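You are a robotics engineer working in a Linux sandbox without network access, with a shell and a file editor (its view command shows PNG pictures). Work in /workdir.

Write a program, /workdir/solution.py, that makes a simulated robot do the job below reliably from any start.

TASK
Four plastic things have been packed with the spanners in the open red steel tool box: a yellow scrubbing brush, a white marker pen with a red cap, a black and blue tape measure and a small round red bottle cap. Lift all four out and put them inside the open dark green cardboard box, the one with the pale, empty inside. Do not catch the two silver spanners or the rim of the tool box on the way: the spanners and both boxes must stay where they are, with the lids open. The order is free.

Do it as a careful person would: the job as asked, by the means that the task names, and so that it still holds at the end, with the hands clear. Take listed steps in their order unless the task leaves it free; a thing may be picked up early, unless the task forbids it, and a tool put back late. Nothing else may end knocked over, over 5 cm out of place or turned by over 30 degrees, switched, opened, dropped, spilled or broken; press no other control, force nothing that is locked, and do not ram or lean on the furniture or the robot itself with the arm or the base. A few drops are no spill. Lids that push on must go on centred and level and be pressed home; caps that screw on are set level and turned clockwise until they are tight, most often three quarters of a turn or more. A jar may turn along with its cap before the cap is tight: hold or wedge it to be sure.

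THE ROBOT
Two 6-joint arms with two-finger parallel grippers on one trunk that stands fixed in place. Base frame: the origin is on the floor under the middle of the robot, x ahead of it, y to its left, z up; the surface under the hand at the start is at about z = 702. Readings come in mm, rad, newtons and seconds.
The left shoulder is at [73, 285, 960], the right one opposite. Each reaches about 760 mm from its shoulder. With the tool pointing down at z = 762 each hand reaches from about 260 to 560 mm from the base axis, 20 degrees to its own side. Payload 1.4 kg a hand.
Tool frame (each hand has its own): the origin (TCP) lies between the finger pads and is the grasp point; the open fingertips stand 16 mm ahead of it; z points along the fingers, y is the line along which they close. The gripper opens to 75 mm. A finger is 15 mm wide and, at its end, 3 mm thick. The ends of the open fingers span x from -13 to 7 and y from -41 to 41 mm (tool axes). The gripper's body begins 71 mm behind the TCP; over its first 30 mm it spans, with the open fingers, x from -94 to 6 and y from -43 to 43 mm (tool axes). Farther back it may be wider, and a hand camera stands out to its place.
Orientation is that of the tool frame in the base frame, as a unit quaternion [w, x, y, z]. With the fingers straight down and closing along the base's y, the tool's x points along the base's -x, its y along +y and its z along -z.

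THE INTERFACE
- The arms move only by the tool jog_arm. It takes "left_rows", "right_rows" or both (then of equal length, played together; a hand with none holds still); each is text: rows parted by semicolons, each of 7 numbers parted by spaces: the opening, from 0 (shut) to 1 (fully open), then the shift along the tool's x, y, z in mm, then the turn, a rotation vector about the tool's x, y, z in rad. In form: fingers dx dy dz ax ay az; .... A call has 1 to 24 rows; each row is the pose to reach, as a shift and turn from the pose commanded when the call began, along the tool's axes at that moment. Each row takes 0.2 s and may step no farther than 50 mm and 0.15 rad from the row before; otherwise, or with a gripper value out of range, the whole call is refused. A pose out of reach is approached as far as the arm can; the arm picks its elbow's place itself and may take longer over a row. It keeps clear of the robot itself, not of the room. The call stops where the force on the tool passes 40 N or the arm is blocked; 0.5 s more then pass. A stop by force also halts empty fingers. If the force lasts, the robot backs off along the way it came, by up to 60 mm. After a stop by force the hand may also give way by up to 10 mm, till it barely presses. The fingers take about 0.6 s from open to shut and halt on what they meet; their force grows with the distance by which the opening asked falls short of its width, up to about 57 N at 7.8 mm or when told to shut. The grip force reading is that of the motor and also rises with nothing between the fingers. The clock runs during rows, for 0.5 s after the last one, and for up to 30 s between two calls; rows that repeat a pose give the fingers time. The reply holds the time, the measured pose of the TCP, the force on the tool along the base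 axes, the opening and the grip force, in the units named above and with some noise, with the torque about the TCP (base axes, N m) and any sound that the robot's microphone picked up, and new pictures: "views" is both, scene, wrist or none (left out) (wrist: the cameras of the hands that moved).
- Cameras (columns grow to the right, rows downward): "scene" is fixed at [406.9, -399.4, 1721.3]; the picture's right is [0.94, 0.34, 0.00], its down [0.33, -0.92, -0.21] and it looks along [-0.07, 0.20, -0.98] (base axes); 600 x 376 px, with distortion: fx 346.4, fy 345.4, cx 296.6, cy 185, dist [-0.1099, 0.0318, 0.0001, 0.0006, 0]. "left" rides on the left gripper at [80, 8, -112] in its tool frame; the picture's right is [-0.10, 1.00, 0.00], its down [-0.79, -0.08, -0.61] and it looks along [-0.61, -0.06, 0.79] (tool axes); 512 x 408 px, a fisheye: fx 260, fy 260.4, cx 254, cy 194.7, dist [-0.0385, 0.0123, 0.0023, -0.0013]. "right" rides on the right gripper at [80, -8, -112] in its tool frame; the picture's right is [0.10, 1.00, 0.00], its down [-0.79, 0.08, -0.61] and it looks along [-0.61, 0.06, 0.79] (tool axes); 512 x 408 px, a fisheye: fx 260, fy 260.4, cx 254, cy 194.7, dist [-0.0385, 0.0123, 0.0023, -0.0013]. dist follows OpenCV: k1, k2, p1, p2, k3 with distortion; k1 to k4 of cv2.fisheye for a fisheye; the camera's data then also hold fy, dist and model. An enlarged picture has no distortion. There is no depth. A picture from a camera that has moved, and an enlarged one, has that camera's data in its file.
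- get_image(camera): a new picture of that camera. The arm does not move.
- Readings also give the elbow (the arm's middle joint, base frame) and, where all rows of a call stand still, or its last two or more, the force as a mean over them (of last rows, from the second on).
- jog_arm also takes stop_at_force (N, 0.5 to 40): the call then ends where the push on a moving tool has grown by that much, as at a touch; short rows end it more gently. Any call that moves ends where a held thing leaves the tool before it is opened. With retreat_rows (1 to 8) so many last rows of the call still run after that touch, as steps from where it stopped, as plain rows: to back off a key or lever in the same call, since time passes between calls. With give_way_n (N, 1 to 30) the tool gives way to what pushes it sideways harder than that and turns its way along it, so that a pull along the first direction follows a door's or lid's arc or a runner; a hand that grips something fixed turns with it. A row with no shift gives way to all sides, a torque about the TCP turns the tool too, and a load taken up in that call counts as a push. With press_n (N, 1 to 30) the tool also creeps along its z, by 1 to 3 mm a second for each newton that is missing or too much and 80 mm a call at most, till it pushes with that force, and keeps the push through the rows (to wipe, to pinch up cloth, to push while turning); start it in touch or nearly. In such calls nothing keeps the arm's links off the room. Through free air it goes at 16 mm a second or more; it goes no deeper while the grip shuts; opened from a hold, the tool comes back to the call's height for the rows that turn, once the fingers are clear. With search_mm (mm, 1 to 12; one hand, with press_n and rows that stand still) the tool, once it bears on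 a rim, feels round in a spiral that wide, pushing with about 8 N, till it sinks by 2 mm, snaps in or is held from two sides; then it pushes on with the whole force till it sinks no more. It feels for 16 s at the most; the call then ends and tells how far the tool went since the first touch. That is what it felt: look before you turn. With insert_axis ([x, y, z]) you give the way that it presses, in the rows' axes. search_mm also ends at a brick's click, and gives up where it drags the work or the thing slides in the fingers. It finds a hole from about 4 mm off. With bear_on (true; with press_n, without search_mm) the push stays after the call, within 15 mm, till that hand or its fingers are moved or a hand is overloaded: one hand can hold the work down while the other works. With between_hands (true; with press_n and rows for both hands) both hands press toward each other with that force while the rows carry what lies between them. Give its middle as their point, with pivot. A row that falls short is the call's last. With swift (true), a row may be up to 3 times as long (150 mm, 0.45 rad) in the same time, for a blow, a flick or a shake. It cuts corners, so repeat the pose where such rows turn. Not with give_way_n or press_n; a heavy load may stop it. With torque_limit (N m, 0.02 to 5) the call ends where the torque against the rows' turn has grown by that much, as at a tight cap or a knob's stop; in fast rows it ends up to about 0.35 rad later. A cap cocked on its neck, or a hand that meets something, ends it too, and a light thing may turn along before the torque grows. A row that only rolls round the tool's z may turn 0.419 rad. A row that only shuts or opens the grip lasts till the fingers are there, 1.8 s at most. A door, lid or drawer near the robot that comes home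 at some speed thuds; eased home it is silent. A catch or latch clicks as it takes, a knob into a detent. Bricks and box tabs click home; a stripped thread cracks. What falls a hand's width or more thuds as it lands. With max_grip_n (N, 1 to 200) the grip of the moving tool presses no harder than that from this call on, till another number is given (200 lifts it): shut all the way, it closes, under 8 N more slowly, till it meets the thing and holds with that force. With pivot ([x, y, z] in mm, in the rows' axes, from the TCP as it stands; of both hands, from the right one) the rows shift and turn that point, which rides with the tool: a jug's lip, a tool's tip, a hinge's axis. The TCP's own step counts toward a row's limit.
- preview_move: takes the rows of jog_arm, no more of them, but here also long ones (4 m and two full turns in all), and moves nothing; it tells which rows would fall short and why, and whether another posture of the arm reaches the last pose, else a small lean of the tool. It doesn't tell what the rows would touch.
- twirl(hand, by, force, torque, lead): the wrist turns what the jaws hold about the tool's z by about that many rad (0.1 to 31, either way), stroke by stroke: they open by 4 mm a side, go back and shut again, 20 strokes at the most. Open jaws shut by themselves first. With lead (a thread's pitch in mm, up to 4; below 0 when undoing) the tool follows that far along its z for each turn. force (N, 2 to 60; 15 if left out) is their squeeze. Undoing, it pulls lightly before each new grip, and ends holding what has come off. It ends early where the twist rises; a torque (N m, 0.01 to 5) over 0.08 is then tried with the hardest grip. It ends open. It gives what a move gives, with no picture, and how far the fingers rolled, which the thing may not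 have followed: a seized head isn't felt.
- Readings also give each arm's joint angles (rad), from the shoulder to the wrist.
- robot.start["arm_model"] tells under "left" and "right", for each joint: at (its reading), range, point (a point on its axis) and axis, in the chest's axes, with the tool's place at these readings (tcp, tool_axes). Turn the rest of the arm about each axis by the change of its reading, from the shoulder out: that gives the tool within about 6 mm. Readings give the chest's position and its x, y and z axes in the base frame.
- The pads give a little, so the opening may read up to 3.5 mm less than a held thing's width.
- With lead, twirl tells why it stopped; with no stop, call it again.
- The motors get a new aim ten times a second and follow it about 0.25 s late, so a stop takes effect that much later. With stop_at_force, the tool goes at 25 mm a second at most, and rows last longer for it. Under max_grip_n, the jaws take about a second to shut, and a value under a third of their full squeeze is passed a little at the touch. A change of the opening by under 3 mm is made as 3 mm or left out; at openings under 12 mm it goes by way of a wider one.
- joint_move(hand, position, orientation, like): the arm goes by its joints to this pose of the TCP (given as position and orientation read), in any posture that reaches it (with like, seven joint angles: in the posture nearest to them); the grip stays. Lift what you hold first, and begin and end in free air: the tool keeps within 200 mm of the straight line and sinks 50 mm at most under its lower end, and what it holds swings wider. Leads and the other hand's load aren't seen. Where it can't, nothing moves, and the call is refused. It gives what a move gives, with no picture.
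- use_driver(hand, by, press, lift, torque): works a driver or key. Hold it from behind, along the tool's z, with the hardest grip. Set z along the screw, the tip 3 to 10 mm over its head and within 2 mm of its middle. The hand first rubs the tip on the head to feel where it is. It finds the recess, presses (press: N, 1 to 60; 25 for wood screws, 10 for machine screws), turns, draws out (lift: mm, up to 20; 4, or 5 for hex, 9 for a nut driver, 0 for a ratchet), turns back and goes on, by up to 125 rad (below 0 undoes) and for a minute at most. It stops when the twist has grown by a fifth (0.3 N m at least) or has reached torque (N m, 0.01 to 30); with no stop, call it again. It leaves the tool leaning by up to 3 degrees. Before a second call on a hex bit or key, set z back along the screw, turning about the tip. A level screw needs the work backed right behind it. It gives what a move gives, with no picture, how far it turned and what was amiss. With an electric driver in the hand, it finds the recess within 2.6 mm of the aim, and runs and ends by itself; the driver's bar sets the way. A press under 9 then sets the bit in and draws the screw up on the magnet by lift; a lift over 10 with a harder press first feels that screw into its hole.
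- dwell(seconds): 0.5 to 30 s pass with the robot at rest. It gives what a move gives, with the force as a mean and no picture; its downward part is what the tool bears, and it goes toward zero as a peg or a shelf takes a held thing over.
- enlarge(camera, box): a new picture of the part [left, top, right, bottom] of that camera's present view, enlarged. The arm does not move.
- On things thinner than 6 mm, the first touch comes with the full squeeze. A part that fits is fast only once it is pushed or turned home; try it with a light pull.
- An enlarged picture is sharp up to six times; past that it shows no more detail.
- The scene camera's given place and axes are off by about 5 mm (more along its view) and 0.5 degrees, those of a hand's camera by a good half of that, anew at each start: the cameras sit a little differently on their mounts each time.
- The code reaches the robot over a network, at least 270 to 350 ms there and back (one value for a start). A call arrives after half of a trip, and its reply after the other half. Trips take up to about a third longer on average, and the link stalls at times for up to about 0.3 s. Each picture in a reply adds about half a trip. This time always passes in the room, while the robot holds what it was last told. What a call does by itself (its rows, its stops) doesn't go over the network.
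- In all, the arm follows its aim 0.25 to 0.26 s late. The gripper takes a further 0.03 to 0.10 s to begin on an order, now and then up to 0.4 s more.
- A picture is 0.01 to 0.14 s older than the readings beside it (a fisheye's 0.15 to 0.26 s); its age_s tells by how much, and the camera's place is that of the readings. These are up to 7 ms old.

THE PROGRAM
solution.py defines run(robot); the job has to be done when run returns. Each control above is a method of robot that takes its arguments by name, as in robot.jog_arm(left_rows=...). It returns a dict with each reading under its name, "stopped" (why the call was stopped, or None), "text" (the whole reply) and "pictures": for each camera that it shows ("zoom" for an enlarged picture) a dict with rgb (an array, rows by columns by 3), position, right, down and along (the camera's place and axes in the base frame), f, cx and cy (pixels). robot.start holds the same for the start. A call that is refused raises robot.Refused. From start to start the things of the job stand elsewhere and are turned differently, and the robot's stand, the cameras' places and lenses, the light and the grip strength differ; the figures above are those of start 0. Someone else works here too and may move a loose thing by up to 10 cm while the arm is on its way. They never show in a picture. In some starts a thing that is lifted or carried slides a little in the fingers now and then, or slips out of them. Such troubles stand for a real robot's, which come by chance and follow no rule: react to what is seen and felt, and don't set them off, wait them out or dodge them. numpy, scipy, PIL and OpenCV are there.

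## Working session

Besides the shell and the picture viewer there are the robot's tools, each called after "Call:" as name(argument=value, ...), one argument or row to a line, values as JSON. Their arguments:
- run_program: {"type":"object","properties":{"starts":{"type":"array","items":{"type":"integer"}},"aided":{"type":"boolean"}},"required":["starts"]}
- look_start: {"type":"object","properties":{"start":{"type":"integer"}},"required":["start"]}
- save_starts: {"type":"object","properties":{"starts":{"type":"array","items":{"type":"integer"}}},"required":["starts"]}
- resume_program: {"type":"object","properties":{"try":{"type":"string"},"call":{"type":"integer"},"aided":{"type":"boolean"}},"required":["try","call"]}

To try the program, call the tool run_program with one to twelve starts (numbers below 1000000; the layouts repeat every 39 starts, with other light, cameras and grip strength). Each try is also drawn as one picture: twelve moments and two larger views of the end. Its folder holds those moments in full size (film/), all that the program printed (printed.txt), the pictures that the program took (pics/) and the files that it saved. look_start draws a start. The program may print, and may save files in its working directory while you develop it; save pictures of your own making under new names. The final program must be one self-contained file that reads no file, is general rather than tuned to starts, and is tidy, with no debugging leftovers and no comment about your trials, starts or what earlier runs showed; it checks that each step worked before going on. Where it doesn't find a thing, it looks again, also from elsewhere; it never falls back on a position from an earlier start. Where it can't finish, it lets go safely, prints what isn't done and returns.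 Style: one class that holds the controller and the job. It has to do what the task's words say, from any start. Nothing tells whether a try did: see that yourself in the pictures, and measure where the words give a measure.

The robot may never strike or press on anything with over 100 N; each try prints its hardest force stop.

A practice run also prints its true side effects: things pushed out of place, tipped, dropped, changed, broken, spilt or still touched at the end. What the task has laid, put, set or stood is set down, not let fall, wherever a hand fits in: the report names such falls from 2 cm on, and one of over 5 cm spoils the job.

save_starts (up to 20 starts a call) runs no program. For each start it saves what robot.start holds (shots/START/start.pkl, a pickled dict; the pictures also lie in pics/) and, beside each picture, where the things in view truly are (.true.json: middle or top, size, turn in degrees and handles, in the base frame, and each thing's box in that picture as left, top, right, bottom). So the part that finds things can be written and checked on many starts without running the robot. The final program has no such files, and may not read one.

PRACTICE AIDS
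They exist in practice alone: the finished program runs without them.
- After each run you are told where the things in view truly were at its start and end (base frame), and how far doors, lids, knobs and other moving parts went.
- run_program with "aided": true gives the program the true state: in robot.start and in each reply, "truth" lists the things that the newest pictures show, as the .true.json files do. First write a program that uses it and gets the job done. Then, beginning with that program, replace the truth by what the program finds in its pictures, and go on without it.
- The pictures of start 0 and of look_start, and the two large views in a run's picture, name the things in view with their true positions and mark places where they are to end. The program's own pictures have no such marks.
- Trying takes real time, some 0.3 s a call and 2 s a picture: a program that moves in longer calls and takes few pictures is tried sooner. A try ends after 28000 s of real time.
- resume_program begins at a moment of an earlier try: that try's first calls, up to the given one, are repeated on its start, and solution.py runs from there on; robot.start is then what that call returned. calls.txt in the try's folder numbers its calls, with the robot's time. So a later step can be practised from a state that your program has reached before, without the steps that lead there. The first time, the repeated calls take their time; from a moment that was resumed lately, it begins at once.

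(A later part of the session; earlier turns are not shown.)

```bash
cd /workdir && sed -n 1001,1480p solution.py
```

```text
            solids += BOXES[name].solids(T)
        for name, T in self.things.items():
            if name not in without:
                solids += thing_solids(name, T, 'packed' if self.place_of(T) == 'card' else name)
        for T in self.bottles:
            solids += thing_solids('bottle', T)
        return solids + (arm_solids(other_than(hand), self.joints(other_than(hand))) if hand else [])

    def room(self, hand, opening, solids, load=None, target=None, floor=6.0):
        """A function from joint angles to the gap left to each solid. load: balls that ride with the tool.
        Gaps that are narrow on purpose (to the floor, to the target) are credited with an allowance."""
        balls = hand_balls(hand, opening) + ([load] if load is not None else [])
        tags = np.array([s.tag for s in solids])
        allowance = np.zeros((4 + len(balls), len(solids)), np.float32)
        allowance[0, tags == 'trunk'] = FAR
        allowance[4, tags == 'floor'] = floor
        allowance[4, np.isin(tags, SPANNERS)] = 5
        allowance[4:6, tags == target] = 8
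        allowance[8:, tags == 'floor'] = floor + 3 + SLIDE
        allowance[8:, np.isin(tags, TO_MOVE + ('card',))] = 5
        allowance[8:, np.isin(tags, SPANNERS)] = SLIDE
        allowance[4:, tags == 'packed'] = NUDGE
        allowance[8:, tags == 'packed'] = NUDGE + 5

        def measure(q):
            links = link_poses(hand, np.atleast_2d(q))
            groups = list(zip(links, LINK_BALLS)) + [(links[-1], b) for b in balls]
            return np.minimum(gaps(groups, solids) + allowance, FAR).min(1)
        return measure

    def room_with(self, grasp):
        """The room for a hand with a load, which may hang lower than it was taken."""
        lower = inverse(grasp.origin) @ shift(z=-SLIDE) @ grasp.origin
        load = np.vstack([balls_of(grasp.name, grasp.carried @ T) for T in (shift(), lower)])
        return self.room(grasp.hand, grasp.hold.width, self.surroundings(grasp.hand, (grasp.name,)), load)

    def room_now(self, hand, target=None):
        """The room for the hand as it is, with what it holds."""
        arm = self.arms[hand]
        if arm.held:
            return self.room_with(arm.held)
        return self.room(hand, arm.grip * FULL_OPENING, self.surroundings(hand), target=target)

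    def slack(self, hand, q):
        """How far these true joint angles are from a limit, from full stretch, or from folding over the shoulder."""
        read = self.as_read(hand, q)
        bend = np.maximum(np.minimum(read[..., 2], q[..., 2] + 0.1) - STRAIGHT, 0)
        upper, fore, wrist = np.moveaxis(np.cumsum(read[..., 1:4], -1), -1, 0)
        out = 20 + 264 * np.sin(upper) + 245 * np.sin(fore) - 60 * np.cos(fore) + 74 * np.sin(wrist)
        return np.min([np.minimum(read - LIMITS[:, 0], LIMITS[:, 1] - read).min(-1), 0.65 * bend ** 2 - 0.05,
                       (out - 110) / 200], axis=0)

    def rate(self, hand, tools, room):
        """Joint angles for the tool poses and what it costs to stand there (infinite where it can't be done)."""
        q = joints_for(hand, tools)
        slack = self.slack(hand, q)
        cost = np.full(len(q), np.inf)
        able = slack > 0.06
        if able.any():
            gap = room(q[able])
            cost[able] = np.where(gap.min(1) > 5, risk(gap).sum(1) + (0.12 / slack[able]) ** 2, np.inf)
        return q, cost

    # --------------------------------------------------------------------------------------------------- paths

    def way_out(self, hand, q, room):
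        """Steps from a tight spot up into open space, by a beam search that keeps the gaps wide."""
        trails, costs = q[None, None], np.zeros(1)
        for _ in range(32):
            if room(trails[0, -1]).min() > 32 or tool_pose(hand, trails[0, -1])[2, 3] > 1060:
                break
            parent = np.arange(240) % len(trails)
            step = RANDOM.normal(size=(240, 6)) * [4, 4, 3, 2 * DEG, 2 * DEG, 2.5 * DEG] + [0, 0, 7, 0, 0, 0]
            step[:len(trails)] = [0, 0, 9, 0, 0, 0]
            s = step.T
            tools = shift(*s[:3]) @ tool_pose(hand, trails[parent, -1]) @ turn(0, s[3]) @ turn(1, s[4]) @ turn(2, s[5])
            new = joints_for(hand, tools)
            slack = self.slack(hand, new)
            cost = (0.7 * costs[parent] + risk(room(new)).sum(1) + (0.08 / np.maximum(slack, 0.002)) ** 2
                    - 0.04 * s[2])
            best = np.argsort(cost)[:16]
            trails, costs = np.concatenate([trails[parent[best]], new[best, None]], 1), cost[best]
        return trails[0]

    def bridge(self, hand, start, goal, room):
        """A route between two open spots, by trees grown from both ends; None if none is found."""
        need = min(room(start).min() - 1, room(goal).min() - 1, 24)
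        trees = [[[start]], [[goal]]]

        def grow(tree, aim):
            route = min(tree, key=lambda r: np.linalg.norm((r[-1] - aim) * LEVER))
            line = resample([route[-1], aim], 14)[1:]
            free = np.cumprod((room(line).min(1) > need) & (self.slack(hand, line) > 0)).sum()
            tree += [route + [line[i]] for i in range(free - 1, -1, -5)]
            return route + [line[free - 1]] if free else route, free == len(line)

        for attempt in range(1500):
            side = attempt % 2
            spread = RANDOM.normal(size=6) * [0.4, 0.5, 0.4, 0.5, 0.4, 0.5] * RANDOM.uniform(0.2, 1.3)
            aim = start + RANDOM.uniform() * (goal - start) + spread - [0, 0.3, 0, 0.15, 0, 0]
            route = grow(trees[side], aim)[0] if attempt else [start]
            back, met = grow(trees[1 - side], route[-1])
            if met:
                return np.array(back + route[::-1] if side else route + back[::-1])
            need = max(need * 0.998, min(need, 8))
        return None

    def shorten(self, hand, path, room):
        """Straighten stretches of the path, some joints at a time, wherever that leaves room enough."""
        def ease(q):
            return np.minimum(np.c_[room(q).min(1), 200 * self.slack(hand, q)], 30)

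        for _ in range(3):
            path = resample(path, 12)
            before = ease(path)
            for _ in range(40):
                i, j = np.sort(RANDOM.choice(len(path), 2, replace=False)) + [0, 1]
                joints = RANDOM.uniform(size=6) < RANDOM.uniform(0.3, 1.3)
                trial = np.where(joints, np.linspace(path[i], path[j - 1], j - i), path[i:j])
                if (ease(trial) > before[i:j] - 0.01).all():
                    path[i:j] = trial
        return path

    def relax(self, hand, path, room, rounds, loaded=False):
        """Pull the path short and smooth while pushing it away from obstacles and joint limits."""
        if loaded:
            fence = ConvexHull(np.vstack([self.footprints(), tool_pose(hand, path[0])[:2, 3]])).equations
            up = tool_pose(hand, path[0])[2, :3]

        def field(q):
            gap = room(q)
            cost = risk(gap, 22).sum(1) + (0.08 / np.maximum(self.slack(hand, q), 0.01)) ** 2
            if loaded:      # carry over the boxes, and upright
                tools = tool_pose(hand, q)
                beyond = (tools[:, :2, 3] @ fence[:, :2].T + fence[:, 2]).max(1) + 40
                cost += (np.maximum(beyond, 0) / 35) ** 2 + 4 * (1 - tools[:, 2, :3] @ up)
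            return cost, gap.min()

        def total(p):
            length = np.linalg.norm(np.diff(p, axis=0) * LEVER, axis=1).sum()
            cost, tightest = field(resample(p, 5))
            return (cost[1:] + cost[:-1] + 1).mean() * length, tightest

        (cost, tightest), stride, history = total(path), 4.0, [np.inf] * 15
        for _ in range(rounds):
            trial, history = resample(path, 10), history + [cost]
            n = len(trial) - 2
            if n < 1 or cost > 0.98 * history[-16]:
                break
            probes = trial[1:-1, None] + np.vstack([np.zeros(6), np.diag(0.7 / LEVER)])
            values = field(probes.reshape(-1, 6))[0].reshape(n, 7)
            slope = (values[:, 1:] - values[:, :1]) / 0.7
            slope -= np.diff(trial * LEVER, 2, axis=0) * (0.5 + np.minimum(values[:, :1], 1.5)) / 100
            along = (trial[2:] - trial[:-2]) * LEVER
            slope -= along * ((slope * along).sum(1) / ((along ** 2).sum(1) + 1e-6))[:, None]
            slope /= np.maximum(np.linalg.norm(slope, axis=1, keepdims=True) / 0.4, 1)
            step = np.linalg.solve(RANDOM.uniform(2.02, 2.4) * np.eye(n) - np.eye(n, k=1) - np.eye(n, k=-1), slope)
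            trial[1:-1] -= stride * step / max(np.linalg.norm(step, axis=1).max(), 1e-6) / LEVER
            trial_cost, trial_tightest = total(trial)
            if trial_cost < cost and trial_tightest >= min(tightest, 8) - 0.01:
                path, cost, tightest, stride = trial, trial_cost, trial_tightest, min(stride * 1.4, 16)
            else:
                stride = stride / 2 if stride > 1 else 6.0
        return path

    def is_clear(self, hand, path, room, gap=5):
        """Does the path keep within reach and leave this gap, or about as much as its ends do?"""
        path = resample(path, 4)
        left, slack = room(path).min(1), self.slack(hand, path)
        return left.min() > min(left[0] - 2, left[-1] - 2, gap) and slack.min() > min(slack[0] - 0.005, 0)

    def route(self, hand, start, goal, room, loaded=False):
        """A clear path in true joint angles; None if none is found."""
        if self.slack(hand, goal) < 0:
            return None
        line = resample([start, goal], 5)
        if len(line) < 30 and self.is_clear(hand, line, room, 8):
            return self.relax(hand, line, room, 30)
        for _ in range(2):
            head, tail = self.way_out(hand, start, room), self.way_out(hand, goal, room)
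            middle = self.bridge(hand, head[-1], tail[-1], room)
            if middle is not None:
                path = self.shorten(hand, np.vstack([head, middle, tail[::-1]]), room)
                path = resample(self.relax(hand, path, room, 60, loaded), 5)
                for i in range(len(path) - 8, 0, -12):      # each tight stretch once more, by itself
                    a, b = max(i - 24, 0), i + 8
                    if room(path[a:b]).min() < 22:
                        stretch = resample(self.relax(hand, path[a:b], room, 25, loaded), 5)
                        path = np.vstack([path[:a], stretch, path[b:]])
                if self.is_clear(hand, path, room):
                    return path
        return None

    def path_to(self, hand, goal, room, loaded=False):
        path = self.route(hand, self.joints(hand), goal, room, loaded)
        if path is None:
            raise RuntimeError(f'there is no clear path for the {hand} arm')
        return path

    def bend(self, hand, path, goal, room):
        """The path, changed to end at a new goal and to suit what has just been seen."""
        bent = self.relax(hand, resample(path + np.linspace(0, 1, len(path))[:, None] * (goal - path[-1]), 3), room, 20)
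        return bent if self.is_clear(hand, bent, room) else self.path_to(hand, goal, room)

    # ------------------------------------------------------------------------------------- grasps and places

    def grasps(self, name, T, hand, without=(), spare=24, lift=0):
        """The good ways for this hand to take the thing at T, best first.
        spare: how much wider than the thing the fingers open; lift: how far their tips keep off the floor."""
        others = self.surroundings(None, (*without, name))
        solids, level, found = others + thing_solids(name, T), level_of(name, T), []
        for h in SHAPES[name].holds:
            axis, point = T[:3, :3] @ h.axis, apply(T, h.point)[0]
            if abs(axis[2]) > 0.5 or sum(h is miss for miss in self.misses) > 1:       # it has failed twice
                continue
            opening = min(h.width + spare, FULL_OPENING)
            flip, skew, roll, pitch = grid((-90, 90), h.skews, h.rolls, range(-50, 31, 10)) * DEG
            square = np.sign(flip) * np.arcsin(axis[2]) if h.flat else roll
            tools, squared = (shift(*point) @ turn(2, np.arctan2(axis[1], axis[0]) + flip + a) @ DOWN @ turn(0, b)
                              @ turn(1, pitch) @ shift(1, 0, -6) for a, b in ((skew, roll), (0, square)))
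            tips = hand_balls(hand, opening)[0]
            rise = level + 1.5 + min(lift, point[2] - level - 4) - (apply(tools, tips)[..., 2] - tips[:, 3]).min(1)
            rise = shift(z=rise if point[2] < level + 14 else np.maximum(rise, 0))
            tools, carried = rise @ tools, inverse(rise @ squared) @ T      # the pads square the thing as they shut
            room = self.room(hand, opening, solids, target=name, floor=FAR)
            q, cost = self.rate(hand, tools, room)
            if h.drop:      # coming in from the side instead, the fingers are apt to knock it round
                cost += 10 * np.isinf(self.rate(hand, shift(z=h.drop) @ tools, room)[1])
            cost += (h.cost + lift + (pitch / (40 * DEG)) ** 2 + (skew / (9 * DEG)) ** 2
                     + 2 * (roll / max(max(h.rolls) * DEG, 0.1)) ** 2)
            shut = gaps([(tools, np.vstack(hand_balls(hand, h.width)[:2]))], others[1:]).min((1, 2))
            found += [Record(name=name, hand=hand, hold=h, opening=opening, tool=tools[i], q=q[i], cost=cost[i],
                             carried=carried[i], origin=T)      # nothing else may come between the fingers
                      for i in np.flatnonzero(np.isfinite(cost) & (shut > -1))]
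        return sorted(found, key=lambda g: g.cost)

    def choice_of_grasps(self, name, T, without=(), count=14, extra=0):
        """For each hand some good grasps that differ, with an extra cost on each."""
        choice = []
        for hand in HANDS:
            kept, found = [], self.grasps(name, T, hand, without)
            if not found or found[0].cost > AWKWARD / 2:
                found += [g for spare, lift in ((12, 0), (24, 4), (12, 4), (24, 9))
                          for g in self.grasps(name, T, hand, without, spare, lift)]
            found.sort(key=lambda g: g.cost)
            while found and len(kept) < count:
                kept.append(found[0])
                offsets = np.array([g.carried for g in found]) - found[0].carried
                apart = np.linalg.norm(offsets / [0.42, 0.42, 0.42, 18], axis=(1, 2))
                found = [g for g, distance in zip(found, apart) if distance > 1]
            for g in kept:
                g.cost += extra + (self.arms[hand].seen_at is None)
            choice += kept
        return sorted(choice, key=lambda g: g.cost)

    def spots(self, name, T, box, without=(), stack=False):
        """Poses in which the thing, lying as it does at T, fits on the floor of a box, and what each costs.
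        With stack it may also go on top of a low thing, which is the worse the more easily it tips."""
        half, poses = np.array(BOXES[box].half) - [10, 7], []
        *steps, yaw_step = (18, 7, 15) if box == 'card' else (18, 25, 30)
        for yaw in np.arange(0, 360, yaw_step) * DEG:
            outline = apply(turn(2, yaw) @ attitude_of(T), corners_of(name))[:, :2]
            low, high = -half - outline.min(0), half - outline.max(0)
            if (low < high).all():
                x, y = grid(*[np.linspace(a, b, int((b - a) / step) + 2) for a, b, step in zip(low, high, steps)])
                poses.append(planar(x, y, yaw))
        poses = RANDOM.permutation(np.concatenate(poses))
        if box == 'card' and name in self.berths:       # try many close to the place that was meant for it
            close = planar(*(self.berths[name] + RANDOM.normal(size=(450, 3)) * [9, 6, 7 * DEG]).T)
            outlines = apply(close @ attitude_of(T), corners_of(name))[..., :2]
            poses = np.vstack([close[(np.abs(outlines) < CARD_HALF).all((1, 2))], poses])
        poses = set_down(name, self.boxes[box] @ poses @ attitude_of(T), FLOOR)
        solids, found = self.surroundings(None, (*without, name)), []
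        leeway = [SHAPES[name].leeway + 2 * (s.tag == 'packed') for s in solids[1:]]
        size, barred = np.ptp(apply(attitude_of(T), corners_of(name)), axis=0), np.ones(len(poses), bool)
        for rise in (0, 8, 20, 24, 33) if stack else (0,):
            gap = gaps([(shift(z=rise) @ poses, filling_of(name))], solids[1:])[:, 0]
            free = np.flatnonzero(barred & (gap.min(1) > 0))[:300 if rise else 900]
            extra = 20 + 2 * rise * (size[2] / size[:2].min()) ** 2 if rise else 0
            found.append((shift(z=rise) @ poses[free], risk(gap[free] + leeway).sum(1) + extra))
            barred &= gap.min(1) <= 0
        return *map(np.concatenate, zip(*found)), solids

    def releases(self, grasp):
        """Poses of the tool, in the frame of the thing at rest, from which it can be let go; each with its cost."""
        name, T = grasp.name, grasp.origin
        tool, tips = T @ inverse(grasp.carried), hand_balls(grasp.hand, grasp.hold.width + 12)[0]
        level = planar(*T[:2, 3], np.arctan2(-tool[0, 1], tool[1, 1]), T[2, 3])
        for roll, pitch in [(0, 0), (0, -10), (0, 10)] + [(roll, 0) for roll in SHAPES[name].leans]:
            lean = level @ turn(0, roll * DEG) @ turn(1, pitch * DEG) @ inverse(level)
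            lowest = min(level_of(name, lean @ T), apply(lean @ tool, tips)[:, 2].min() - 2)
            yield inverse(T) @ shift(z=level_of(name, T) - lowest) @ lean @ tool, abs(roll) / 8 + abs(pitch) / 3

    def placings(self, grasps, poses, costs, solids):
        """For each pose of the thing, the cheapest of the grasps that can set it down there; best first."""
        best, lowest = {}, np.full(len(poses), np.inf)
        for g in grasps:
            room = self.room(g.hand, g.hold.width + 12, solids, floor=FAR)
            for release, extra in self.releases(g):
                todo = np.flatnonzero(lowest > costs + g.cost + extra + 2)
                if len(todo):
                    tools = poses[todo] @ release
                    q, cost = self.rate(g.hand, tools, room)
                    cost += costs[todo] + g.cost + extra + 0.15 * np.abs(q - g.q).max(1)
                    for k in np.flatnonzero(cost < lowest[todo]):
                        best[todo[k]] = Record(grasp=g, thing=poses[todo[k]], tool=tools[k], q=q[k], cost=cost[k])
                        lowest[todo[k]] = cost[k]
        return sorted(best.values(), key=lambda p: p.cost)

    def options(self, name, box, without=(), stack=False):
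        """Ways to move the thing into a box, best first."""
        T = self.things[name]
        return self.placings(self.choice_of_grasps(name, T, without), *self.spots(name, T, box, without, stack))

    def prospects(self, name, without, stack):
        """Ways to pack the thing; if it is hard to take, also those that a shift to a handier place may open up."""
        T = self.things.get(name, shift())
        spots = self.spots(name, T, 'card', without, stack)
        grasps = self.choice_of_grasps(name, T, without) if name in self.things else []
        ways = self.placings(grasps, *spots)
        if ways and ways[0].grasp.cost < AWKWARD:
            return ways
        handy = set_down(name, self.boxes['card'] @ attitude_of(T), FLOOR)
        return self.placings(grasps + self.choice_of_grasps(name, handy, TO_MOVE, 4, AWKWARD), *spots)

    def leave_room(self, options, later, stack=False):
        """The option that is cheapest once the things that come later have been fitted in as well, and that cost."""
        names, lists = [options[0].grasp.name], [options]
        for name in later:
            ways = self.prospects(name, names, stack)
            if ways:
                names, lists = names + [name], lists + [ways]
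        lists = [ways[:100] + ways[100::len(ways) // 300 + 1] for ways in lists]

        def hindrance(first, second):
            ways = lists[second]
            solids = [s for way in lists[first] for s in thing_solids(names[first], way.thing)]
            tools, grasp = np.array([way.tool for way in ways]), ways[0].grasp
            groups = [(np.array([way.thing for way in ways]), filling_of(names[second]))]
            groups += [(tools, balls) for balls in hand_balls(grasp.hand, grasp.hold.width + 12)[:3]]
            gap = gaps(groups, solids).reshape(len(ways), len(groups), len(lists[first]), -1).min(3).T
            of_thing, of_hand = gap[:, 0], gap[:, 1:].min(1) + NUDGE
            leeway = min(SHAPES[names[i]].leeway for i in (first, second)) + 2
            return risk(np.minimum(of_thing + leeway, of_hand)) + CLASH * ((of_thing < 0.5) | (of_hand < 7.5))

        order = sorted(range(len(names)), key=lambda i: TO_FIND.index(names[i]))       # the bulkiest first
        picks, costs = np.zeros((1, 0), int), np.zeros(1)
        for n, i in enumerate(order):
            total = costs[:, None] + [way.cost for way in lists[i]]
            for column, j in enumerate(order[:n]):
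                total += (hindrance(j, i) if j < i else hindrance(i, j).T)[picks[:, column]]
            rows, new = np.unravel_index(np.argsort(total, axis=None)[:6000], total.shape)
            picks, costs = np.c_[picks[rows], new], total[rows, new]
        for i, pick in zip(order, picks[0]):
            berth = inverse(self.boxes['card']) @ lists[i][pick].thing
            self.berths[names[i]] = np.r_[berth[:2, 3], yaw_of(berth)]
        return lists[0][picks[0, order.index(0)]], costs[0]

    def best_repacking(self, name, packed, within):
        """A move within the green box that brings the cost of packing this thing under that; None if none does."""
        found = [(None, within)]
        for other in packed:
            ways = self.options(name, 'card', (other,), stack=True) and self.options(other, 'card')
            if ways:
                found.append(self.leave_room(ways, [name], stack=True))
        return min(found, key=lambda pair: pair[1])[0]

    def drags(self, name, hand):
        """Ways to slide the thing along under the shut fingertips: the tool's poses, and where the thing ends."""
        T, solids = self.things[name], self.surroundings(None, (name,))
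        corners, tips = apply(T, corners_of(name)), hand_balls(hand, 0)[0]
        top = np.r_[corners[:, :2].mean(0), corners[:, 2].max()]
        room = self.room(hand, 0, solids, floor=FAR)

        def touching(p):
            x, y, yaw, roll, pitch = p.T
            tools = turn(2, yaw) @ DOWN @ turn(0, roll) @ turn(1, pitch)
            points = apply(tools, tips)
            weight = np.exp(points[..., 2:].min(1, keepdims=True) - points[..., 2:])
            return shift(x, y, 1.5) @ shift(*(top - (points * weight).sum(1) / weight.sum(1)).T) @ tools

        def ease(p):
            q = joints_for(hand, shift(z=HOVER / 2) @ touching(p))
            return -(risk(room(q)).sum(1) + risk(100 * self.slack(hand, q), 12) + (p ** 2) @ [0.04, 0.04, 0, 2, 2])

        guesses = RANDOM.uniform(-1, 1, (3000, 5)) * [3, 3, np.pi, 0.9, 0.7]
        first = climb(ease, guesses, np.array([2, 2, 0.3, 0.15, 0.15]), 14, 200)[0]
        others, part, ways = [s for s in solids if s.tag != 'floor'], np.linspace(0, 1, 8)[:, None], []
        _, width, height = np.ptp(apply(attitude_of(T), corners_of(name)), axis=0)
        for length, heading in product((40, 65, 90), np.arange(0, 360, 20) * DEG):
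            stroke = length * np.array([np.cos(heading), np.sin(heading)])
            things = shift(*(part * stroke).T) @ T
            gap = gaps([(things, filling_of(name))], others)[:, 0]
            if (gap > np.minimum(gap[0] - 1, 12)).all():
                strokes = [touching(first + part * np.r_[stroke, 0, -upright * first[3:]])
                           for upright in (0, 0.25, 0.5, 0.75, 1)]
                costs = [self.rate(hand, shift(z=HOVER / 2) @ tools, room)[1].max() for tools in strokes]
                tipping = (height / width * np.sin(heading - yaw_of(T))) ** 4
                ways.append(Record(name=name, hand=hand, tools=strokes[np.argmin(costs)], thing=things[-1],
                                   cost=min(costs) + risk(gap[4:].min()) + length / 60 + tipping))
        return ways

    def needs_righting(self, name):
        return name == 'brush' and self.things[name][2, 2] < 0.9

    def rightings(self, name):
        """Ways to set the toppled brush down in the tool box so nearly upright that it rocks onto its bristles."""
        T = self.things[name]
        tilted = turn(0, np.sign(T[2, 1]) * 26 * DEG)
        return self.placings(self.choice_of_grasps(name, T), *self.spots(name, tilted, 'steel'))

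    def best_shift(self, name, within, without=()):
        """A drag, or a move within the tool box, that brings the cost of packing the thing under this; or None."""
        T = self.things[name]
        shifts = self.rightings(name) if self.needs_righting(name) else self.options(name, 'steel')
        if name != 'brush':
            shifts += [drag for hand in HANDS for drag in self.drags(name, hand)]
        spots, tried, best, limit = None, [T], None, RASH + 2 * self.tries[name]
        size = np.ptp(corners_of(name)[:, 0]) / 2 * (name not in ROUND)
        for way in sorted(shifts, key=lambda way: way.cost):
            end = settled(name, way.thing)
            apart = [np.linalg.norm((end - other)[:2] * [size, 0, size, 1]) for other in tried]
            if len(tried) <= 40 and way.cost < min(limit, within - 4) and min(apart) > 14 + size / 4:
                tried.append(end)
                spots = spots or self.spots(name, end, 'card', without)
                grasps = [g for g in self.choice_of_grasps(name, end, count=5) if way.cost + g.cost < within]
                way.after = min([then.cost for then in self.placings(grasps, *spots)], default=np.inf)
                if way.cost + way.after < within:
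                    best, within = way, way.cost + way.after
        return best

    def viewpoint(self, hand, points):
        """Joint angles of a roomy pose from which the hand's camera sees most of the points, and that share."""
        solids, arm = self.surroundings(hand), self.arms[hand]
        yaw, roll, pitch, far = RANDOM.uniform((-np.pi, -0.8, -0.8, 210), (np.pi, 0.8, 0.8, 380), (3000, 4)).T
        tools = (shift(*points[RANDOM.integers(len(points), size=3000)].T) @ turn(2, yaw) @ DOWN @ turn(0, roll)
                 @ turn(1, pitch) @ shift(0.26 * far - 80, 0, 112 - 0.97 * far))
        room = self.room(hand, FULL_OPENING, solids)
        q, cost = self.rate(hand, tools, lambda q: room(q) - (12 if arm.seen_at is None else 0))
        cost += 0.3 * np.abs(q - self.joints(hand)).max(1) + far / 400
        points = points[RANDOM.permutation(len(points))[:150]]
        options = [(np.inf, None, 0)]
        for i in np.argsort(cost)[:min(150, np.isfinite(cost).sum())]:
            view = Record(pose=tools[i] @ arm.mount, lens=self.robot.start['pictures'][hand])
            share = in_sight(view, points, solids + hand_solids(tools[i], FULL_OPENING)).mean()
            options.append((cost[i] - 6 * share, q[i], share))
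        return min(options, key=lambda option: option[0])[1:]

    # ------------------------------------------------------------------------- where the hand truly is

    def hand_view(self, hand, picture):
        view = view_of(picture, self.balance[hand])
        view.pose = self.tool(hand) @ self.arms[hand].mount
        return view

    def blockers(self, hand, without=(), tool=None):
        """What may stand between this hand's camera and the floor."""
        tool, held = self.tool(hand) if tool is None else tool, self.arms[hand].held
        return (self.surroundings(hand, without)[1:] + hand_solids(tool, self.opening(hand))
                + (thing_solids(held.name, tool @ held.carried) if held and held.name not in without else []))

    def has_sight(self, hand, q, place):
        """Would the hand's camera see enough of the place, at these joint angles, to tell where it is?"""
        chart, tool = self.charts[place], tool_pose(hand, q)
        if place == 'card':
            marks = apply(self.boxes[place], BOXES[place].edges[0, ::3] * [0.96, 0.96, 1])
        else:
            marks = self.floor_points(place, 1)
            marks = marks[np.linalg.norm(marks - tool[:3, 3], axis=1) < 450]
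            marks = marks[in_sight(chart.view, marks, chart.blockers)]
        view = Record(pose=tool @ self.arms[hand].mount, lens=self.robot.start['pictures'][hand])
        return in_sight(view, marks, self.blockers(hand, tool=tool)).sum() >= 40

    def locate(self, hand, picture, place):
        return self.watch_box(hand, picture) if place == 'card' else self.register(hand, picture, self.charts[place])

    def doubt_now(self, hand):
        """The covariance of the arm's error, which grows with the change of posture since the last look."""
        arm = self.arms[hand]
        moved = 0 if arm.seen_at is None else np.linalg.norm((self.read_joints(hand) - arm.seen_at) * LEVER)
```

```bash
cd /workdir && sed -n 1481,1978p solution.py
```

```text
        return arm.doubt + np.diag((ARM_DOUBT * (0.03 + min(moved / 1600, 0.25))) ** 2)

    def fit_arm(self, hand, picture, points, uv, prior, doubt):
        """The arm's error that best explains why the points show at uv, and the doubt that is left."""
        arm, view = self.arms[hand], view_of(picture)

        def shown(error):
            view.pose = self.tool(hand, error) @ arm.mount
            return pixels(view, points).ravel()

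        error = arm.error
        for _ in range(5):
            now = shown(error)
            slope = np.array([shown(error + step) - now for step in np.diag(ARM_DOUBT / 50)]).T / (ARM_DOUBT / 50)
            miss = uv.ravel() - now
            weight = min(25 / len(points), 1) / (1 + (miss / max(2 * np.median(np.abs(miss)), 1.5)) ** 2)
            left = inverse((slope.T * weight) @ slope + inverse(doubt))
            error = error + left @ ((slope.T * weight) @ miss + inverse(doubt) @ (prior - error))
        return error, left

    def register(self, hand, picture, chart):
        """Put the arm's error right by matching the ground in the picture with a chart of it. False if it fails."""
        arm, q = self.arms[hand], self.read_joints(hand)
        prior, doubt = arm.error, self.doubt_now(hand)
        for step, size, reach in ((2.5, 8, 20 if arm.seen_at is None else 11), (1.8, 8, 5), (1.25, 10, 3)):
            view = self.hand_view(hand, picture)
            old = sheet_of(chart.view, chart.frame, chart.half, step, chart.blockers)
            new = sheet_of(view, chart.frame, chart.half, step, self.blockers(hand))
            points, seen = matches(old, new, size, reach)
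            agree = np.zeros(len(points), bool)
            if len(points) >= 8:
                agree = cv2.findHomography(points[:, :2], seen[:, :2], cv2.RANSAC, 1.3 * step)[1].ravel() > 0
            if agree.sum() < 14:
                arm.error = prior
                return False
            arm.error, left = self.fit_arm(hand, picture, points[agree], pixels(view, seen[agree]), prior, doubt)
        arm.doubt, arm.seen_at = left, q
        return True

    def watch_box(self, hand, picture):
        """Put the arm's error right by the edges of the green box."""
        arm, q, T = self.arms[hand], self.read_joints(hand), self.boxes['card']
        view, box = self.hand_view(hand, picture), BOXES['card']
        seen, share = trace(view, box.edges, T, self.blockers(hand), (14, 14, 10, 8))
        points = box.edges[0, ::6]
        if share < 0.7 or np.linalg.norm(apply(seen, points) - apply(T, points), axis=1).max() > 28:
            return False
        points = points[framed(view, pixels(view, apply(seen, points)))]
        arm.error, arm.doubt = self.fit_arm(hand, picture, apply(T, points), pixels(view, apply(seen, points)),
                                            arm.error, self.doubt_now(hand))
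        arm.seen_at = q
        return True

    def watch_things(self, hand, picture, target):
        """Check the plastic things near the target against where they are believed to be."""
        view, place = self.hand_view(hand, picture), self.place_of(self.things[target])
        for name, T in list(self.things.items()):
            if name in TO_MOVE and self.place_of(T) == place:
                seen, agreed = recheck(view, name, T, self.blockers(hand, (name,)), place != 'steel')
                if agreed > (-0.1 if name == target else -0.5) and shift_between(seen, T) < 15:
                    if name == target:      # a close view tells the heading of long things only
                        self.things[name] = seen if name in LONG else shift(*(seen - T)[:3, 3]) @ T
                elif not any(name == other and shift_between(T, pose) < 5 for other, pose in self.alarms):
                    self.alarms.append((name, T))       # if the survey finds it there after all, it is trusted
                    raise RuntimeError(f'the {name} is not where it was')

    def watch_load(self, hand, picture):
        """Find how the load hangs in the fingers now, for it may have slid, tipped or rolled in them."""
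        held, tool, view = self.arms[hand].held, self.tool(hand), self.hand_view(hand, picture)
        backdrop = view.pose @ shift(0, -30, 170) @ turn(0, np.pi)
        sheet = sheet_of(view, backdrop, (130, 170), 2.0, hand_solids(tool, self.opening(hand)))
        shape, pivot = SHAPES[held.name], shift(*held.hold.point[0])
        score, spread = scorer(sheet, shape), np.array([3, 3, 4 * DEG, 2 * DEG, 5 * DEG])

        def carried(p):
            x, z, pitch, yaw, roll = p.T
            rolled = held.carried @ pivot @ turn(0, roll) @ inverse(pivot)
            return shift(x, 0, z) @ turn(1, pitch) @ turn(2, yaw) @ rolled

        def likelihood(p):
            return score(tool @ carried(p)) - 15 * ((p / spread) ** 2).sum(1)

        best = climb(likelihood, np.zeros(5), spread, 12, 48)[0]
        if judge(sheet, shape, tool @ carried(best))[2] > 0.75:
            held.carried = carried(best)

    # ------------------------------------------------------------------------------------- mapping the bench

    def view(self, camera):
        return view_of(self.robot.get_image(camera=camera)['pictures'][camera], self.balance[camera])

    def zoom(self, points):
        """An enlarged view of the scene round these points."""
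        scene = view_of(self.robot.start['pictures']['scene'])
        uv, size = pixels(scene, points), np.array(scene.rgb.shape[1::-1])
        uv = uv[(uv > -99).all(1)]
        box = np.r_[np.clip(uv.min(0), 0, size - 40), np.clip(uv.max(0) + 1, 40, size)]
        reply = self.robot.enlarge(camera='scene', box=[int(v) for v in box])
        return view_of(reply['pictures']['zoom'], self.balance['scene'])

    def robot_solids(self):
        return TRUNK + [s for hand in HANDS for s in arm_solids(hand, self.joints(hand))]

    def footprints(self):
        return np.vstack([apply(T, oblong(*BOXES[name].half, 0))[:, :2] for name, T in self.boxes.items()])

    def box_masks(self):
        """The boxes with all that is in them, and a margin: what shows there does not lie on the bench."""
        masks = []
        for name, T in self.boxes.items():
            x, y = BOXES[name].half
            masks += BOXES[name].solids(T) + [solid(T, (-x, -y, BENCH), (x, y, CARD_RIM))]
        return [Record(**{**vars(s), 'pad': 5}) for s in masks]

    def place_of(self, T):
        for name, box in self.boxes.items():
            if (np.abs((inverse(box) @ T)[:2, 3]) < BOXES[name].half).all():
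                return name
        return 'bench'

    def set_out(self):
        """Find the tool box, whose lid stands high, before the arms move."""
        scene = view_of(self.robot.start['pictures']['scene'], self.balance['scene'])
        sheets = [bench_sheet(self.hand_view(hand, self.robot.start['pictures'][hand]), self.blockers(hand))
                  for hand in HANDS]
        for T in box_guesses(BOXES['steel'], bench_sheet(scene, self.robot_solids()), *sheets):
            self.boxes.setdefault('steel', T)

    def map_box(self, name, scene):
        """Fit the box where it was last seen, or else search the whole bench for it."""
        box, old = BOXES[name], self.boxes.get(name)
        others = [s for other, T in self.boxes.items() if other != name for s in BOXES[other].solids(T)]
        guesses = box_guesses(box, bench_sheet(scene, self.robot_solids()))
        for guess in chain([old] * (name in self.charts), guesses):
            T, view = guess, self.zoom(apply(guess, box.frame))
            for spread in (12, 5):
                blockers = self.robot_solids() + others + box.solids(T @ shift(z=-3))
                T, share = trace(view, box.edges, T, blockers, (spread, spread, 0, spread))
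            if share > 0.72 and (guess is not old or np.abs(apply(T, box.frame) - apply(old, box.frame)).max() < 8):
                break
        else:
            raise RuntimeError(f'the {name} box is not to be seen')
        if guess is not old:
            for thing, pose in self.things.items():
                if self.place_of(pose) == name:
                    self.things[thing] = T @ inverse(old) @ pose
        self.boxes[name] = T
        self.charts[name] = Record(view=view, frame=T @ shift(z=FLOOR), half=box.half, suspect=None)

    def map_bench(self, scene):
        """Chart the bench round the boxes. A stray thing can only be where it has changed, or out of sight."""
        low, high = self.footprints().min(0) - 170, self.footprints().max(0) + 170
        frame, half = shift(*(low + high) / 2, BENCH), (high - low) / 2
        blockers = self.surroundings(None)[1:] + self.box_masks()
        before, now = (sheet_of(view, frame, half, 4.0, blockers) for view in (self.first_scene, scene))
        change = now.seen * (blur(np.abs(np.log((now.rgb + 10) / (before.rgb + 10))).max(-1), 1) > 0.2)
        self.charts['bench'] = Record(view=self.zoom(apply(frame, oblong(*half, 0))), frame=frame, half=half,
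                                      suspect=np.maximum(cv2.dilate(change, np.ones((21, 21))), 1 - now.seen))

    def find_bottles(self, scene):
        """Whatever could be a tall red bottle beside the boxes; the arms keep off it."""
        tool_box = solid(self.boxes['steel'], (-210, -140, BENCH), (210, 170, 810))
        for _ in range(3):
            sheet = bench_sheet(scene, self.robot_solids() + self.surroundings(None)[1:] + [tool_box], 800.0)
            patches = cv2.erode(np.float32(clue(sheet, 'ruddy') > 0.5), np.ones((5, 5)))
            clue(sheet, 'dark')[cv2.dilate(patches, np.ones((29, 29))) == 0] = 0      # its dark cap is close to red
            T, area = best_fit(sheet, 'bottle', shift(z=BENCH))
            if area < 1500:
                break
            self.bottles.append(T)

    def seek(self, place, view, blockers):
        """Hunt in this view of a place for the things that are missing."""
        chart, blockers = self.charts[place], blockers + self.box_masks() * (place == 'bench')
        for name in TO_FIND:
            if name not in self.things and (name in TO_MOVE or place == 'steel'):
                frame = chart.frame @ shift(z=np.ptp(corners_of(name)[:, 2]) / 2)
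                known = [s for other, T in self.things.items() for s in thing_solids(other, T)]
                step = 1.0 if place in BOXES else 2.0
                sheet = sheet_of(view, frame, chart.half, step, blockers + known, place != 'steel')
                if chart.suspect is not None:
                    sheet.seen *= cv2.resize(chart.suspect, sheet.seen.shape[::-1])
                T = hunt(sheet, name, chart.frame[2, 3], self.odds.get(name, 0.55))
                if T is not None and self.place_of(T) == place:
                    if name == 'tape measure' and T[2, 2] < 0.5:
                        T = trace_flat_tape(view, T, blockers + known)
                    self.things[name] = T

    def missing(self):
        return [name for name in TO_MOVE if name not in self.things]

    def survey(self):
        """Park the arms and find out where everything is now."""
        for hand in HANDS:
            self.park(hand)
        scene = self.view('scene')
        for name in ('card', 'steel'):
            self.map_box(name, scene)
        if self.first_scene is None:
            self.first_scene = scene
            self.find_bottles(scene)
        self.charts.pop('bench', None)
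        if any(self.place_of(T) == 'bench' for T in self.things.values()):
            self.map_bench(scene)
        doubtful = {}
        for name, T in list(self.things.items()):
            place, blockers = self.place_of(T), self.robot_solids() + self.surroundings(None, (name,))[1:]
            self.things[name], agreed = recheck(self.charts[place].view, name, T, blockers, place != 'steel')
            if agreed < (0.6 if name in TO_MOVE else 0.4) or shift_between(self.things[name], T) > 6:
                doubtful[name] = self.things.pop(name), agreed
        fixtures = self.robot_solids() + self.surroundings(None, TO_FIND)[1:]
        for place in ('steel', 'card'):
            self.seek(place, self.charts[place].view, fixtures)
        for name, (T, agreed) in doubtful.items():
            if agreed > 0.15:
                self.things.setdefault(name, T)
        if self.missing() and scene is not self.first_scene:
            if 'bench' not in self.charts:
                self.map_bench(scene)
            self.seek('bench', self.charts['bench'].view, fixtures)
        for chart in self.charts.values():
            chart.blockers = self.robot_solids() + self.surroundings(None)[1:]
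        for place in self.charts:
            self.look_round(place)

    def floor_points(self, place, height=10):
        chart = self.charts[place]
        return apply(chart.frame, grid(*[np.arange(20 - h, h - 19, 15) for h in chart.half], (height,)).T)

    def look_round(self, place):
        """Look for missing things with a hand's camera, in the parts of a place that the scene camera can't see."""
        chart, points = self.charts[place], self.floor_points(place)
        if place == 'bench':
            points = points[[self.place_of(shift(*point)) == place for point in points]]
        points = points[~in_sight(chart.view, points, chart.blockers)]
        for _ in range(3):
            if not self.missing() or len(points) < 3:
                return
            hand, q, share = max(((hand, *self.viewpoint(hand, points)) for hand in HANDS), key=lambda v: v[2])
            if not share:
                return
            self.get_bearings(hand)
            self.park(other_than(hand))
            self.go(hand, q, look=True)
            picture = self.reading['pictures'][hand]
            if self.locate(hand, picture, place):
                view = self.hand_view(hand, picture)
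                self.seek(place, view, self.blockers(hand, TO_FIND))
                points = points[~in_sight(view, points, self.blockers(hand))]

    def fit_camera(self, hand):
        """Find how the camera sits on the hand, from the outline of the open fingers."""
        arm, view = self.arms[hand], self.view(hand)
        view.pose = arm.mount
        fingers, share = trace(view, FINGER_EDGES, shift(), [], (6, 6, 6, 0.3))
        arm.fitted = share > 0.6 and np.abs(fingers[:3, 3]).max() < 18
        if arm.fitted:
            arm.mount = inverse(fingers) @ arm.mount

    def get_bearings(self, hand):
        """Before an arm first works close to things, learn its error from a roomy look into the tool box."""
        chart, points = self.charts['steel'], self.floor_points('steel')
        if not self.arms[hand].fitted and self.opening(hand) > FULL_OPENING - 1:
            self.fit_camera(hand)
        for _ in range(3):
            if self.arms[hand].seen_at is not None:
                return
            self.park(other_than(hand))
            q = self.viewpoint(hand, points[in_sight(chart.view, points, chart.blockers)])[0]
            if q is not None:
                self.go(hand, q, look=True)
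                self.register(hand, self.reading['pictures'][hand], chart)
        if self.arms[hand].seen_at is None:
            raise RuntimeError(f'the {hand} hand does not see where it is')

    # ------------------------------------------------------------------------------------- taking and putting

    def holds(self, hand):
        held = self.arms[hand].held
        return held is not None and 0.45 * held.hold.width < self.opening(hand) < held.hold.width + 7

    def over(self, hand, q, room, height=SLIDE + 5):
        """Joint angles straight above these, to come down from: by that height, or as far as there is room."""
        above = joints_for(hand, shift(z=np.linspace(0, height, 10)) @ tool_pose(hand, q))
        gap = room(above).min(1)
        return above[np.cumprod((gap[1:] > min(gap[0] - 2, 8)) & (self.slack(hand, above[1:]) > 0.04)).sum()]

    def reach_for(self, name, hand, tool, path, drop=0):
        """Bring the hand to the tool pose, which is meant for the thing where it is believed to be now.
        drop: from how high it comes straight down at the end, if there is room for that."""
        planned, q = self.things[name], joints_for(hand, tool)
        self.odds.setdefault(name, 1.0)

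        def look(picture):
            nonlocal q
            self.watch_things(hand, picture, name)
            q, room = joints_for(hand, self.things[name] @ inverse(planned) @ tool), self.room_now(hand, name)
            if room(q).min() < 2:
                raise RuntimeError(f'there is no room at the {name}')
            return self.over(hand, q, room, drop)

        path, room = self.approach(hand, path, self.place_of(planned), look, name)
        stretches = [path] if np.abs(path[-1] - q).max() < 0.005 else [path, [path[-1], q]]
        for stretch in stretches:
            self.follow(hand, stretch, room, speed=12)
            self.settle(hand, stretch[-1], 2.2)
        miss = (inverse(tool_pose(hand, q)) @ self.tool(hand))[:3, 3]
        if np.linalg.norm(miss) > 9:
            raise RuntimeError(f'the {hand} hand does not get to the {name}')
        return miss

    def take(self, grasp, path):
        hand, name = grasp.hand, grasp.name
        self.misses.append(grasp.hold)      # until it is seen to hold
        miss = self.reach_for(name, hand, grasp.tool, path, grasp.hold.drop)
        self.set_grip(hand, 0, max_grip_n=SHAPES[name].force)
        grasp.origin, grasp.carried = self.things.pop(name), shift(-miss[0], 0, -miss[2]) @ grasp.carried
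        self.arms[hand].held = grasp
        upright = grasp.origin[2, 2] > 0.9      # a hold bears out the way it lies; a miss speaks against it
        self.odds[name] = 1.0 if self.holds(hand) == upright else 1.2
        if not self.holds(hand):
            self.let_go(hand, grasp.origin)
            del self.things[name]
            raise RuntimeError(f'the {hand} hand did not get hold of the {name}')
        self.misses.pop()

    def check_hold(self, hand):
        if not self.holds(hand):
            raise RuntimeError(f'the {self.arms[hand].held.name} has slipped out of the hand')

    def landing(self, grasp, thing, q):
        """Joint angles near q that bring the load to the pose thing, as upright as there is room for."""
        hand, name, shares = grasp.hand, grasp.name, np.linspace(0, 1, 5)
        tilt = twist_of(inverse(thing) @ tool_pose(hand, q) @ grasp.carried) * [0, 0, 0, 1, 1, 1]
        poses = set_down(name, thing @ np.array([pose_of(tilt * share) for share in shares]), level_of(name, thing))
        choice = joints_for(hand, poses @ inverse(grasp.carried))
        cost = risk(self.room_with(grasp)(choice)).sum(1) + risk(100 * self.slack(hand, choice), 12)
        return choice[np.argmin(cost + (shares * np.linalg.norm(tilt) / (5 * DEG)) ** 2)]

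    def put(self, hand, thing, path, q):
        """Carry what the hand holds along the path, and lower it till it stands at the pose thing, with joints q."""
        held = self.arms[hand].held

        def look(picture):
            nonlocal q
            self.check_hold(hand)
            if held.name == 'brush':        # its round handle lets it swing
                self.watch_load(hand, picture)
                q = self.landing(held, thing, q)
            return self.over(hand, q, self.room_with(held))

        path, room = self.approach(hand, path, self.place_of(thing), look)
        path, goal = resample([*path, q], 2), tool_pose(hand, q)
        above = max((tool_pose(hand, path)[:, 2, 3] > goal[2, 3] + SLIDE + 3).sum(), 2)
        self.follow(hand, path[:above], room, speed=12)
        self.settle(hand, path[above - 1], 3.5)
        self.check_hold(hand)
        self.follow(hand, [*path[above - 1:], joints_for(hand, shift(z=-4) @ goal)], speed=7)
        self.relieve(hand)
        self.check_hold(hand)
        self.let_go(hand, shift(*(self.tool(hand) - goal)[:2, 3]) @ thing)

    def let_go(self, hand, thing):
        """Open the fingers, with the thing at that pose, and take the hand away."""
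        arm = self.arms[hand]
        held, arm.held = arm.held, None
        self.things[held.name] = thing
        self.set_grip(hand, max(held.hold.width, self.opening(hand)) + 12)
        if self.tool(hand)[2, 2] > -0.5:        # a finger lies under the thing, and is drawn out lengthwise
            room = self.room(hand, self.opening(hand), self.surroundings(hand, (held.name,)))
            self.glide(hand, self.tool(hand) @ shift(z=-np.arange(0.0, 50, 2)), room)
            self.things[held.name] = settled(held.name, thing)
        self.park(hand, 'packed' if self.place_of(thing) == 'card' else held.name)

    def choose(self, options, later):
        return self.leave_room(options, later)[0] if later else options[0]

    def move(self, way, options=(), later=()):
        """Take a thing and set it down elsewhere. Nothing is lifted until there is a clear path for it."""
        for _ in range(4):
            grasp, hand = way.grasp, way.grasp.hand
            self.make_ready(hand, grasp.opening)
            empty, laden = self.room_now(hand, grasp.name), self.room_with(grasp)
            path = self.route(hand, self.joints(hand), self.over(hand, grasp.q, empty, grasp.hold.drop), empty)
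            carry = self.route(hand, grasp.q, self.over(hand, way.q, laden), laden, loaded=True)
            if path is not None and carry is not None:
                self.take(grasp, path)
                fade = np.clip(1 - np.arange(len(carry)) / 8, 0, 1)[:, None]
                return self.put(hand, way.thing, carry + fade * (self.joints(hand) - carry[0]), way.q)
            options = [other for other in options if other.grasp is not grasp] or options[1:] or [way]
            way = self.choose(options, later)
        raise RuntimeError(f'there is no clear path for the {grasp.name}')

    def drag(self, way):
        """Press the shut fingertips on the thing's top and slide it to where it is easier to take."""
        hand, name, before = way.hand, way.name, self.things[way.name]
        self.make_ready(hand, 0)
        above = shift(z=HOVER) @ way.tools
        self.reach_for(name, hand, above[0], self.path_to(hand, joints_for(hand, above[0]), self.room_now(hand, name)))
        offset = shift(*np.outer((self.things[name] - before)[:3, 3], np.linspace(1, 0, len(above))))
        stroke = joints_for(hand, offset @ shift(z=-PRESS - 3 * min(self.shifts[name] - 1, 3)) @ way.tools)
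        clear = joints_for(hand, shift(z=HOVER) @ above[-1])
        for path in ([self.joints(hand), stroke[0]], stroke, [stroke[-1], clear]):
            self.follow(hand, path, speed=6)
        self.things[name] = way.thing
        self.park(hand, name)
        del self.things[name]       # the next survey finds where it has really got to

    def make_ready(self, hand, opening):
        self.get_bearings(hand)
        self.park(other_than(hand))
        self.set_grip(hand, opening, max_grip_n=200 if opening else 10)

    def free_hands(self):
        """After a mishap: set down again, where it was taken, what a hand still holds."""
        for hand, arm in self.arms.items():
            if self.holds(hand):
                goal, room = self.landing(arm.held, arm.held.origin, arm.held.q), self.room_now(hand)
                path = self.path_to(hand, self.over(hand, goal, room), room, loaded=True)
                self.put(hand, arm.held.origin, path, goal)
            arm.held = None

    # ----------------------------------------------------------------------------------------------- the job

    def left_over(self):
        return [name for name in TO_MOVE if name not in self.things or self.place_of(self.things[name]) != 'card']

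    def work_on(self, name, later):
        """One step toward getting this thing into the green box; False if there is none."""
        packed = [other for other in TO_MOVE if other not in self.left_over()]
        options, patient, first = self.options(name, 'card'), self.shifts[name] < 3, None
        if options and later:       # a rough plan for all, to be refined below
            options = self.options(name, 'card', stack=self.leave_room(options, later)[1] > CLASH)
        way = options and self.choose(options, later)
        if not way or patient and way.grasp.cost > AWKWARD:
            first = self.best_shift(name, way.cost + 4 if way else CLASH)
        if not first and not way:
            options = self.options(name, 'card', stack=True)
            way = options and self.choose(options, later)
            if self.needs_righting(name) or not options and not self.options(name, 'card', packed):
                first = self.best_shift(name, CLASH, packed)        # needed whatever else is moved
            if patient and not first:
                first = self.best_repacking(name, packed, min([2 * CLASH] + [other.cost for other in options]))
        if first:
            self.shifts[name] += 1
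            self.drag(first) if hasattr(first, 'tools') else self.move(first)
        elif way:
            self.move(way, options, later)
        return bool(first or way)

    def advance(self):
        """Work on the first thing that allows it; one that has given trouble goes to the back."""
        todo = sorted(self.left_over(), key=lambda name: (self.tries[name] - self.shifts[name]) // 4)
        for name in todo:
            self.tries[name] += 1
            if name in self.things and self.work_on(name, [other for other in todo if other != name]):
                return
        self.misses.clear()
        for name in todo:       # nothing could be done, so the next survey looks for them afresh
            self.things.pop(name, None)

    def take_stock(self):
        self.free_hands()
        self.survey()

    def succeeds(self, step):
        try:
            step()
        except Exception as trouble:
            print('Trouble:', trouble)
            return False
        return True

    def run(self):
        self.succeeds(self.set_out)
        mishaps = 0
        while mishaps < 4:
            mishaps = 0 if self.succeeds(self.take_stock) else mishaps + 1
            if not mishaps:
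                if all(self.tries[name] >= 12 for name in self.left_over()):
                    break
                self.succeeds(self.advance)
        for hand in HANDS:
            self.succeeds(lambda: self.withdraw(hand))
        left = self.left_over()
        print('Not in the green box: ' + ', '.join(left) if left else 'All four things are in the green box.')

    def withdraw(self, hand):
        """Lower what the hand may still hold as far as there is room, let go of it, and park."""
        held = self.arms[hand].held
        if self.holds(hand):
            self.glide(hand, shift(z=-np.arange(0.0, 400, 2)) @ self.tool(hand), self.room_now(hand))
            self.let_go(hand, self.tool(hand) @ held.carried)
        self.park(hand)


def run(robot):
    Job(robot).run()
```

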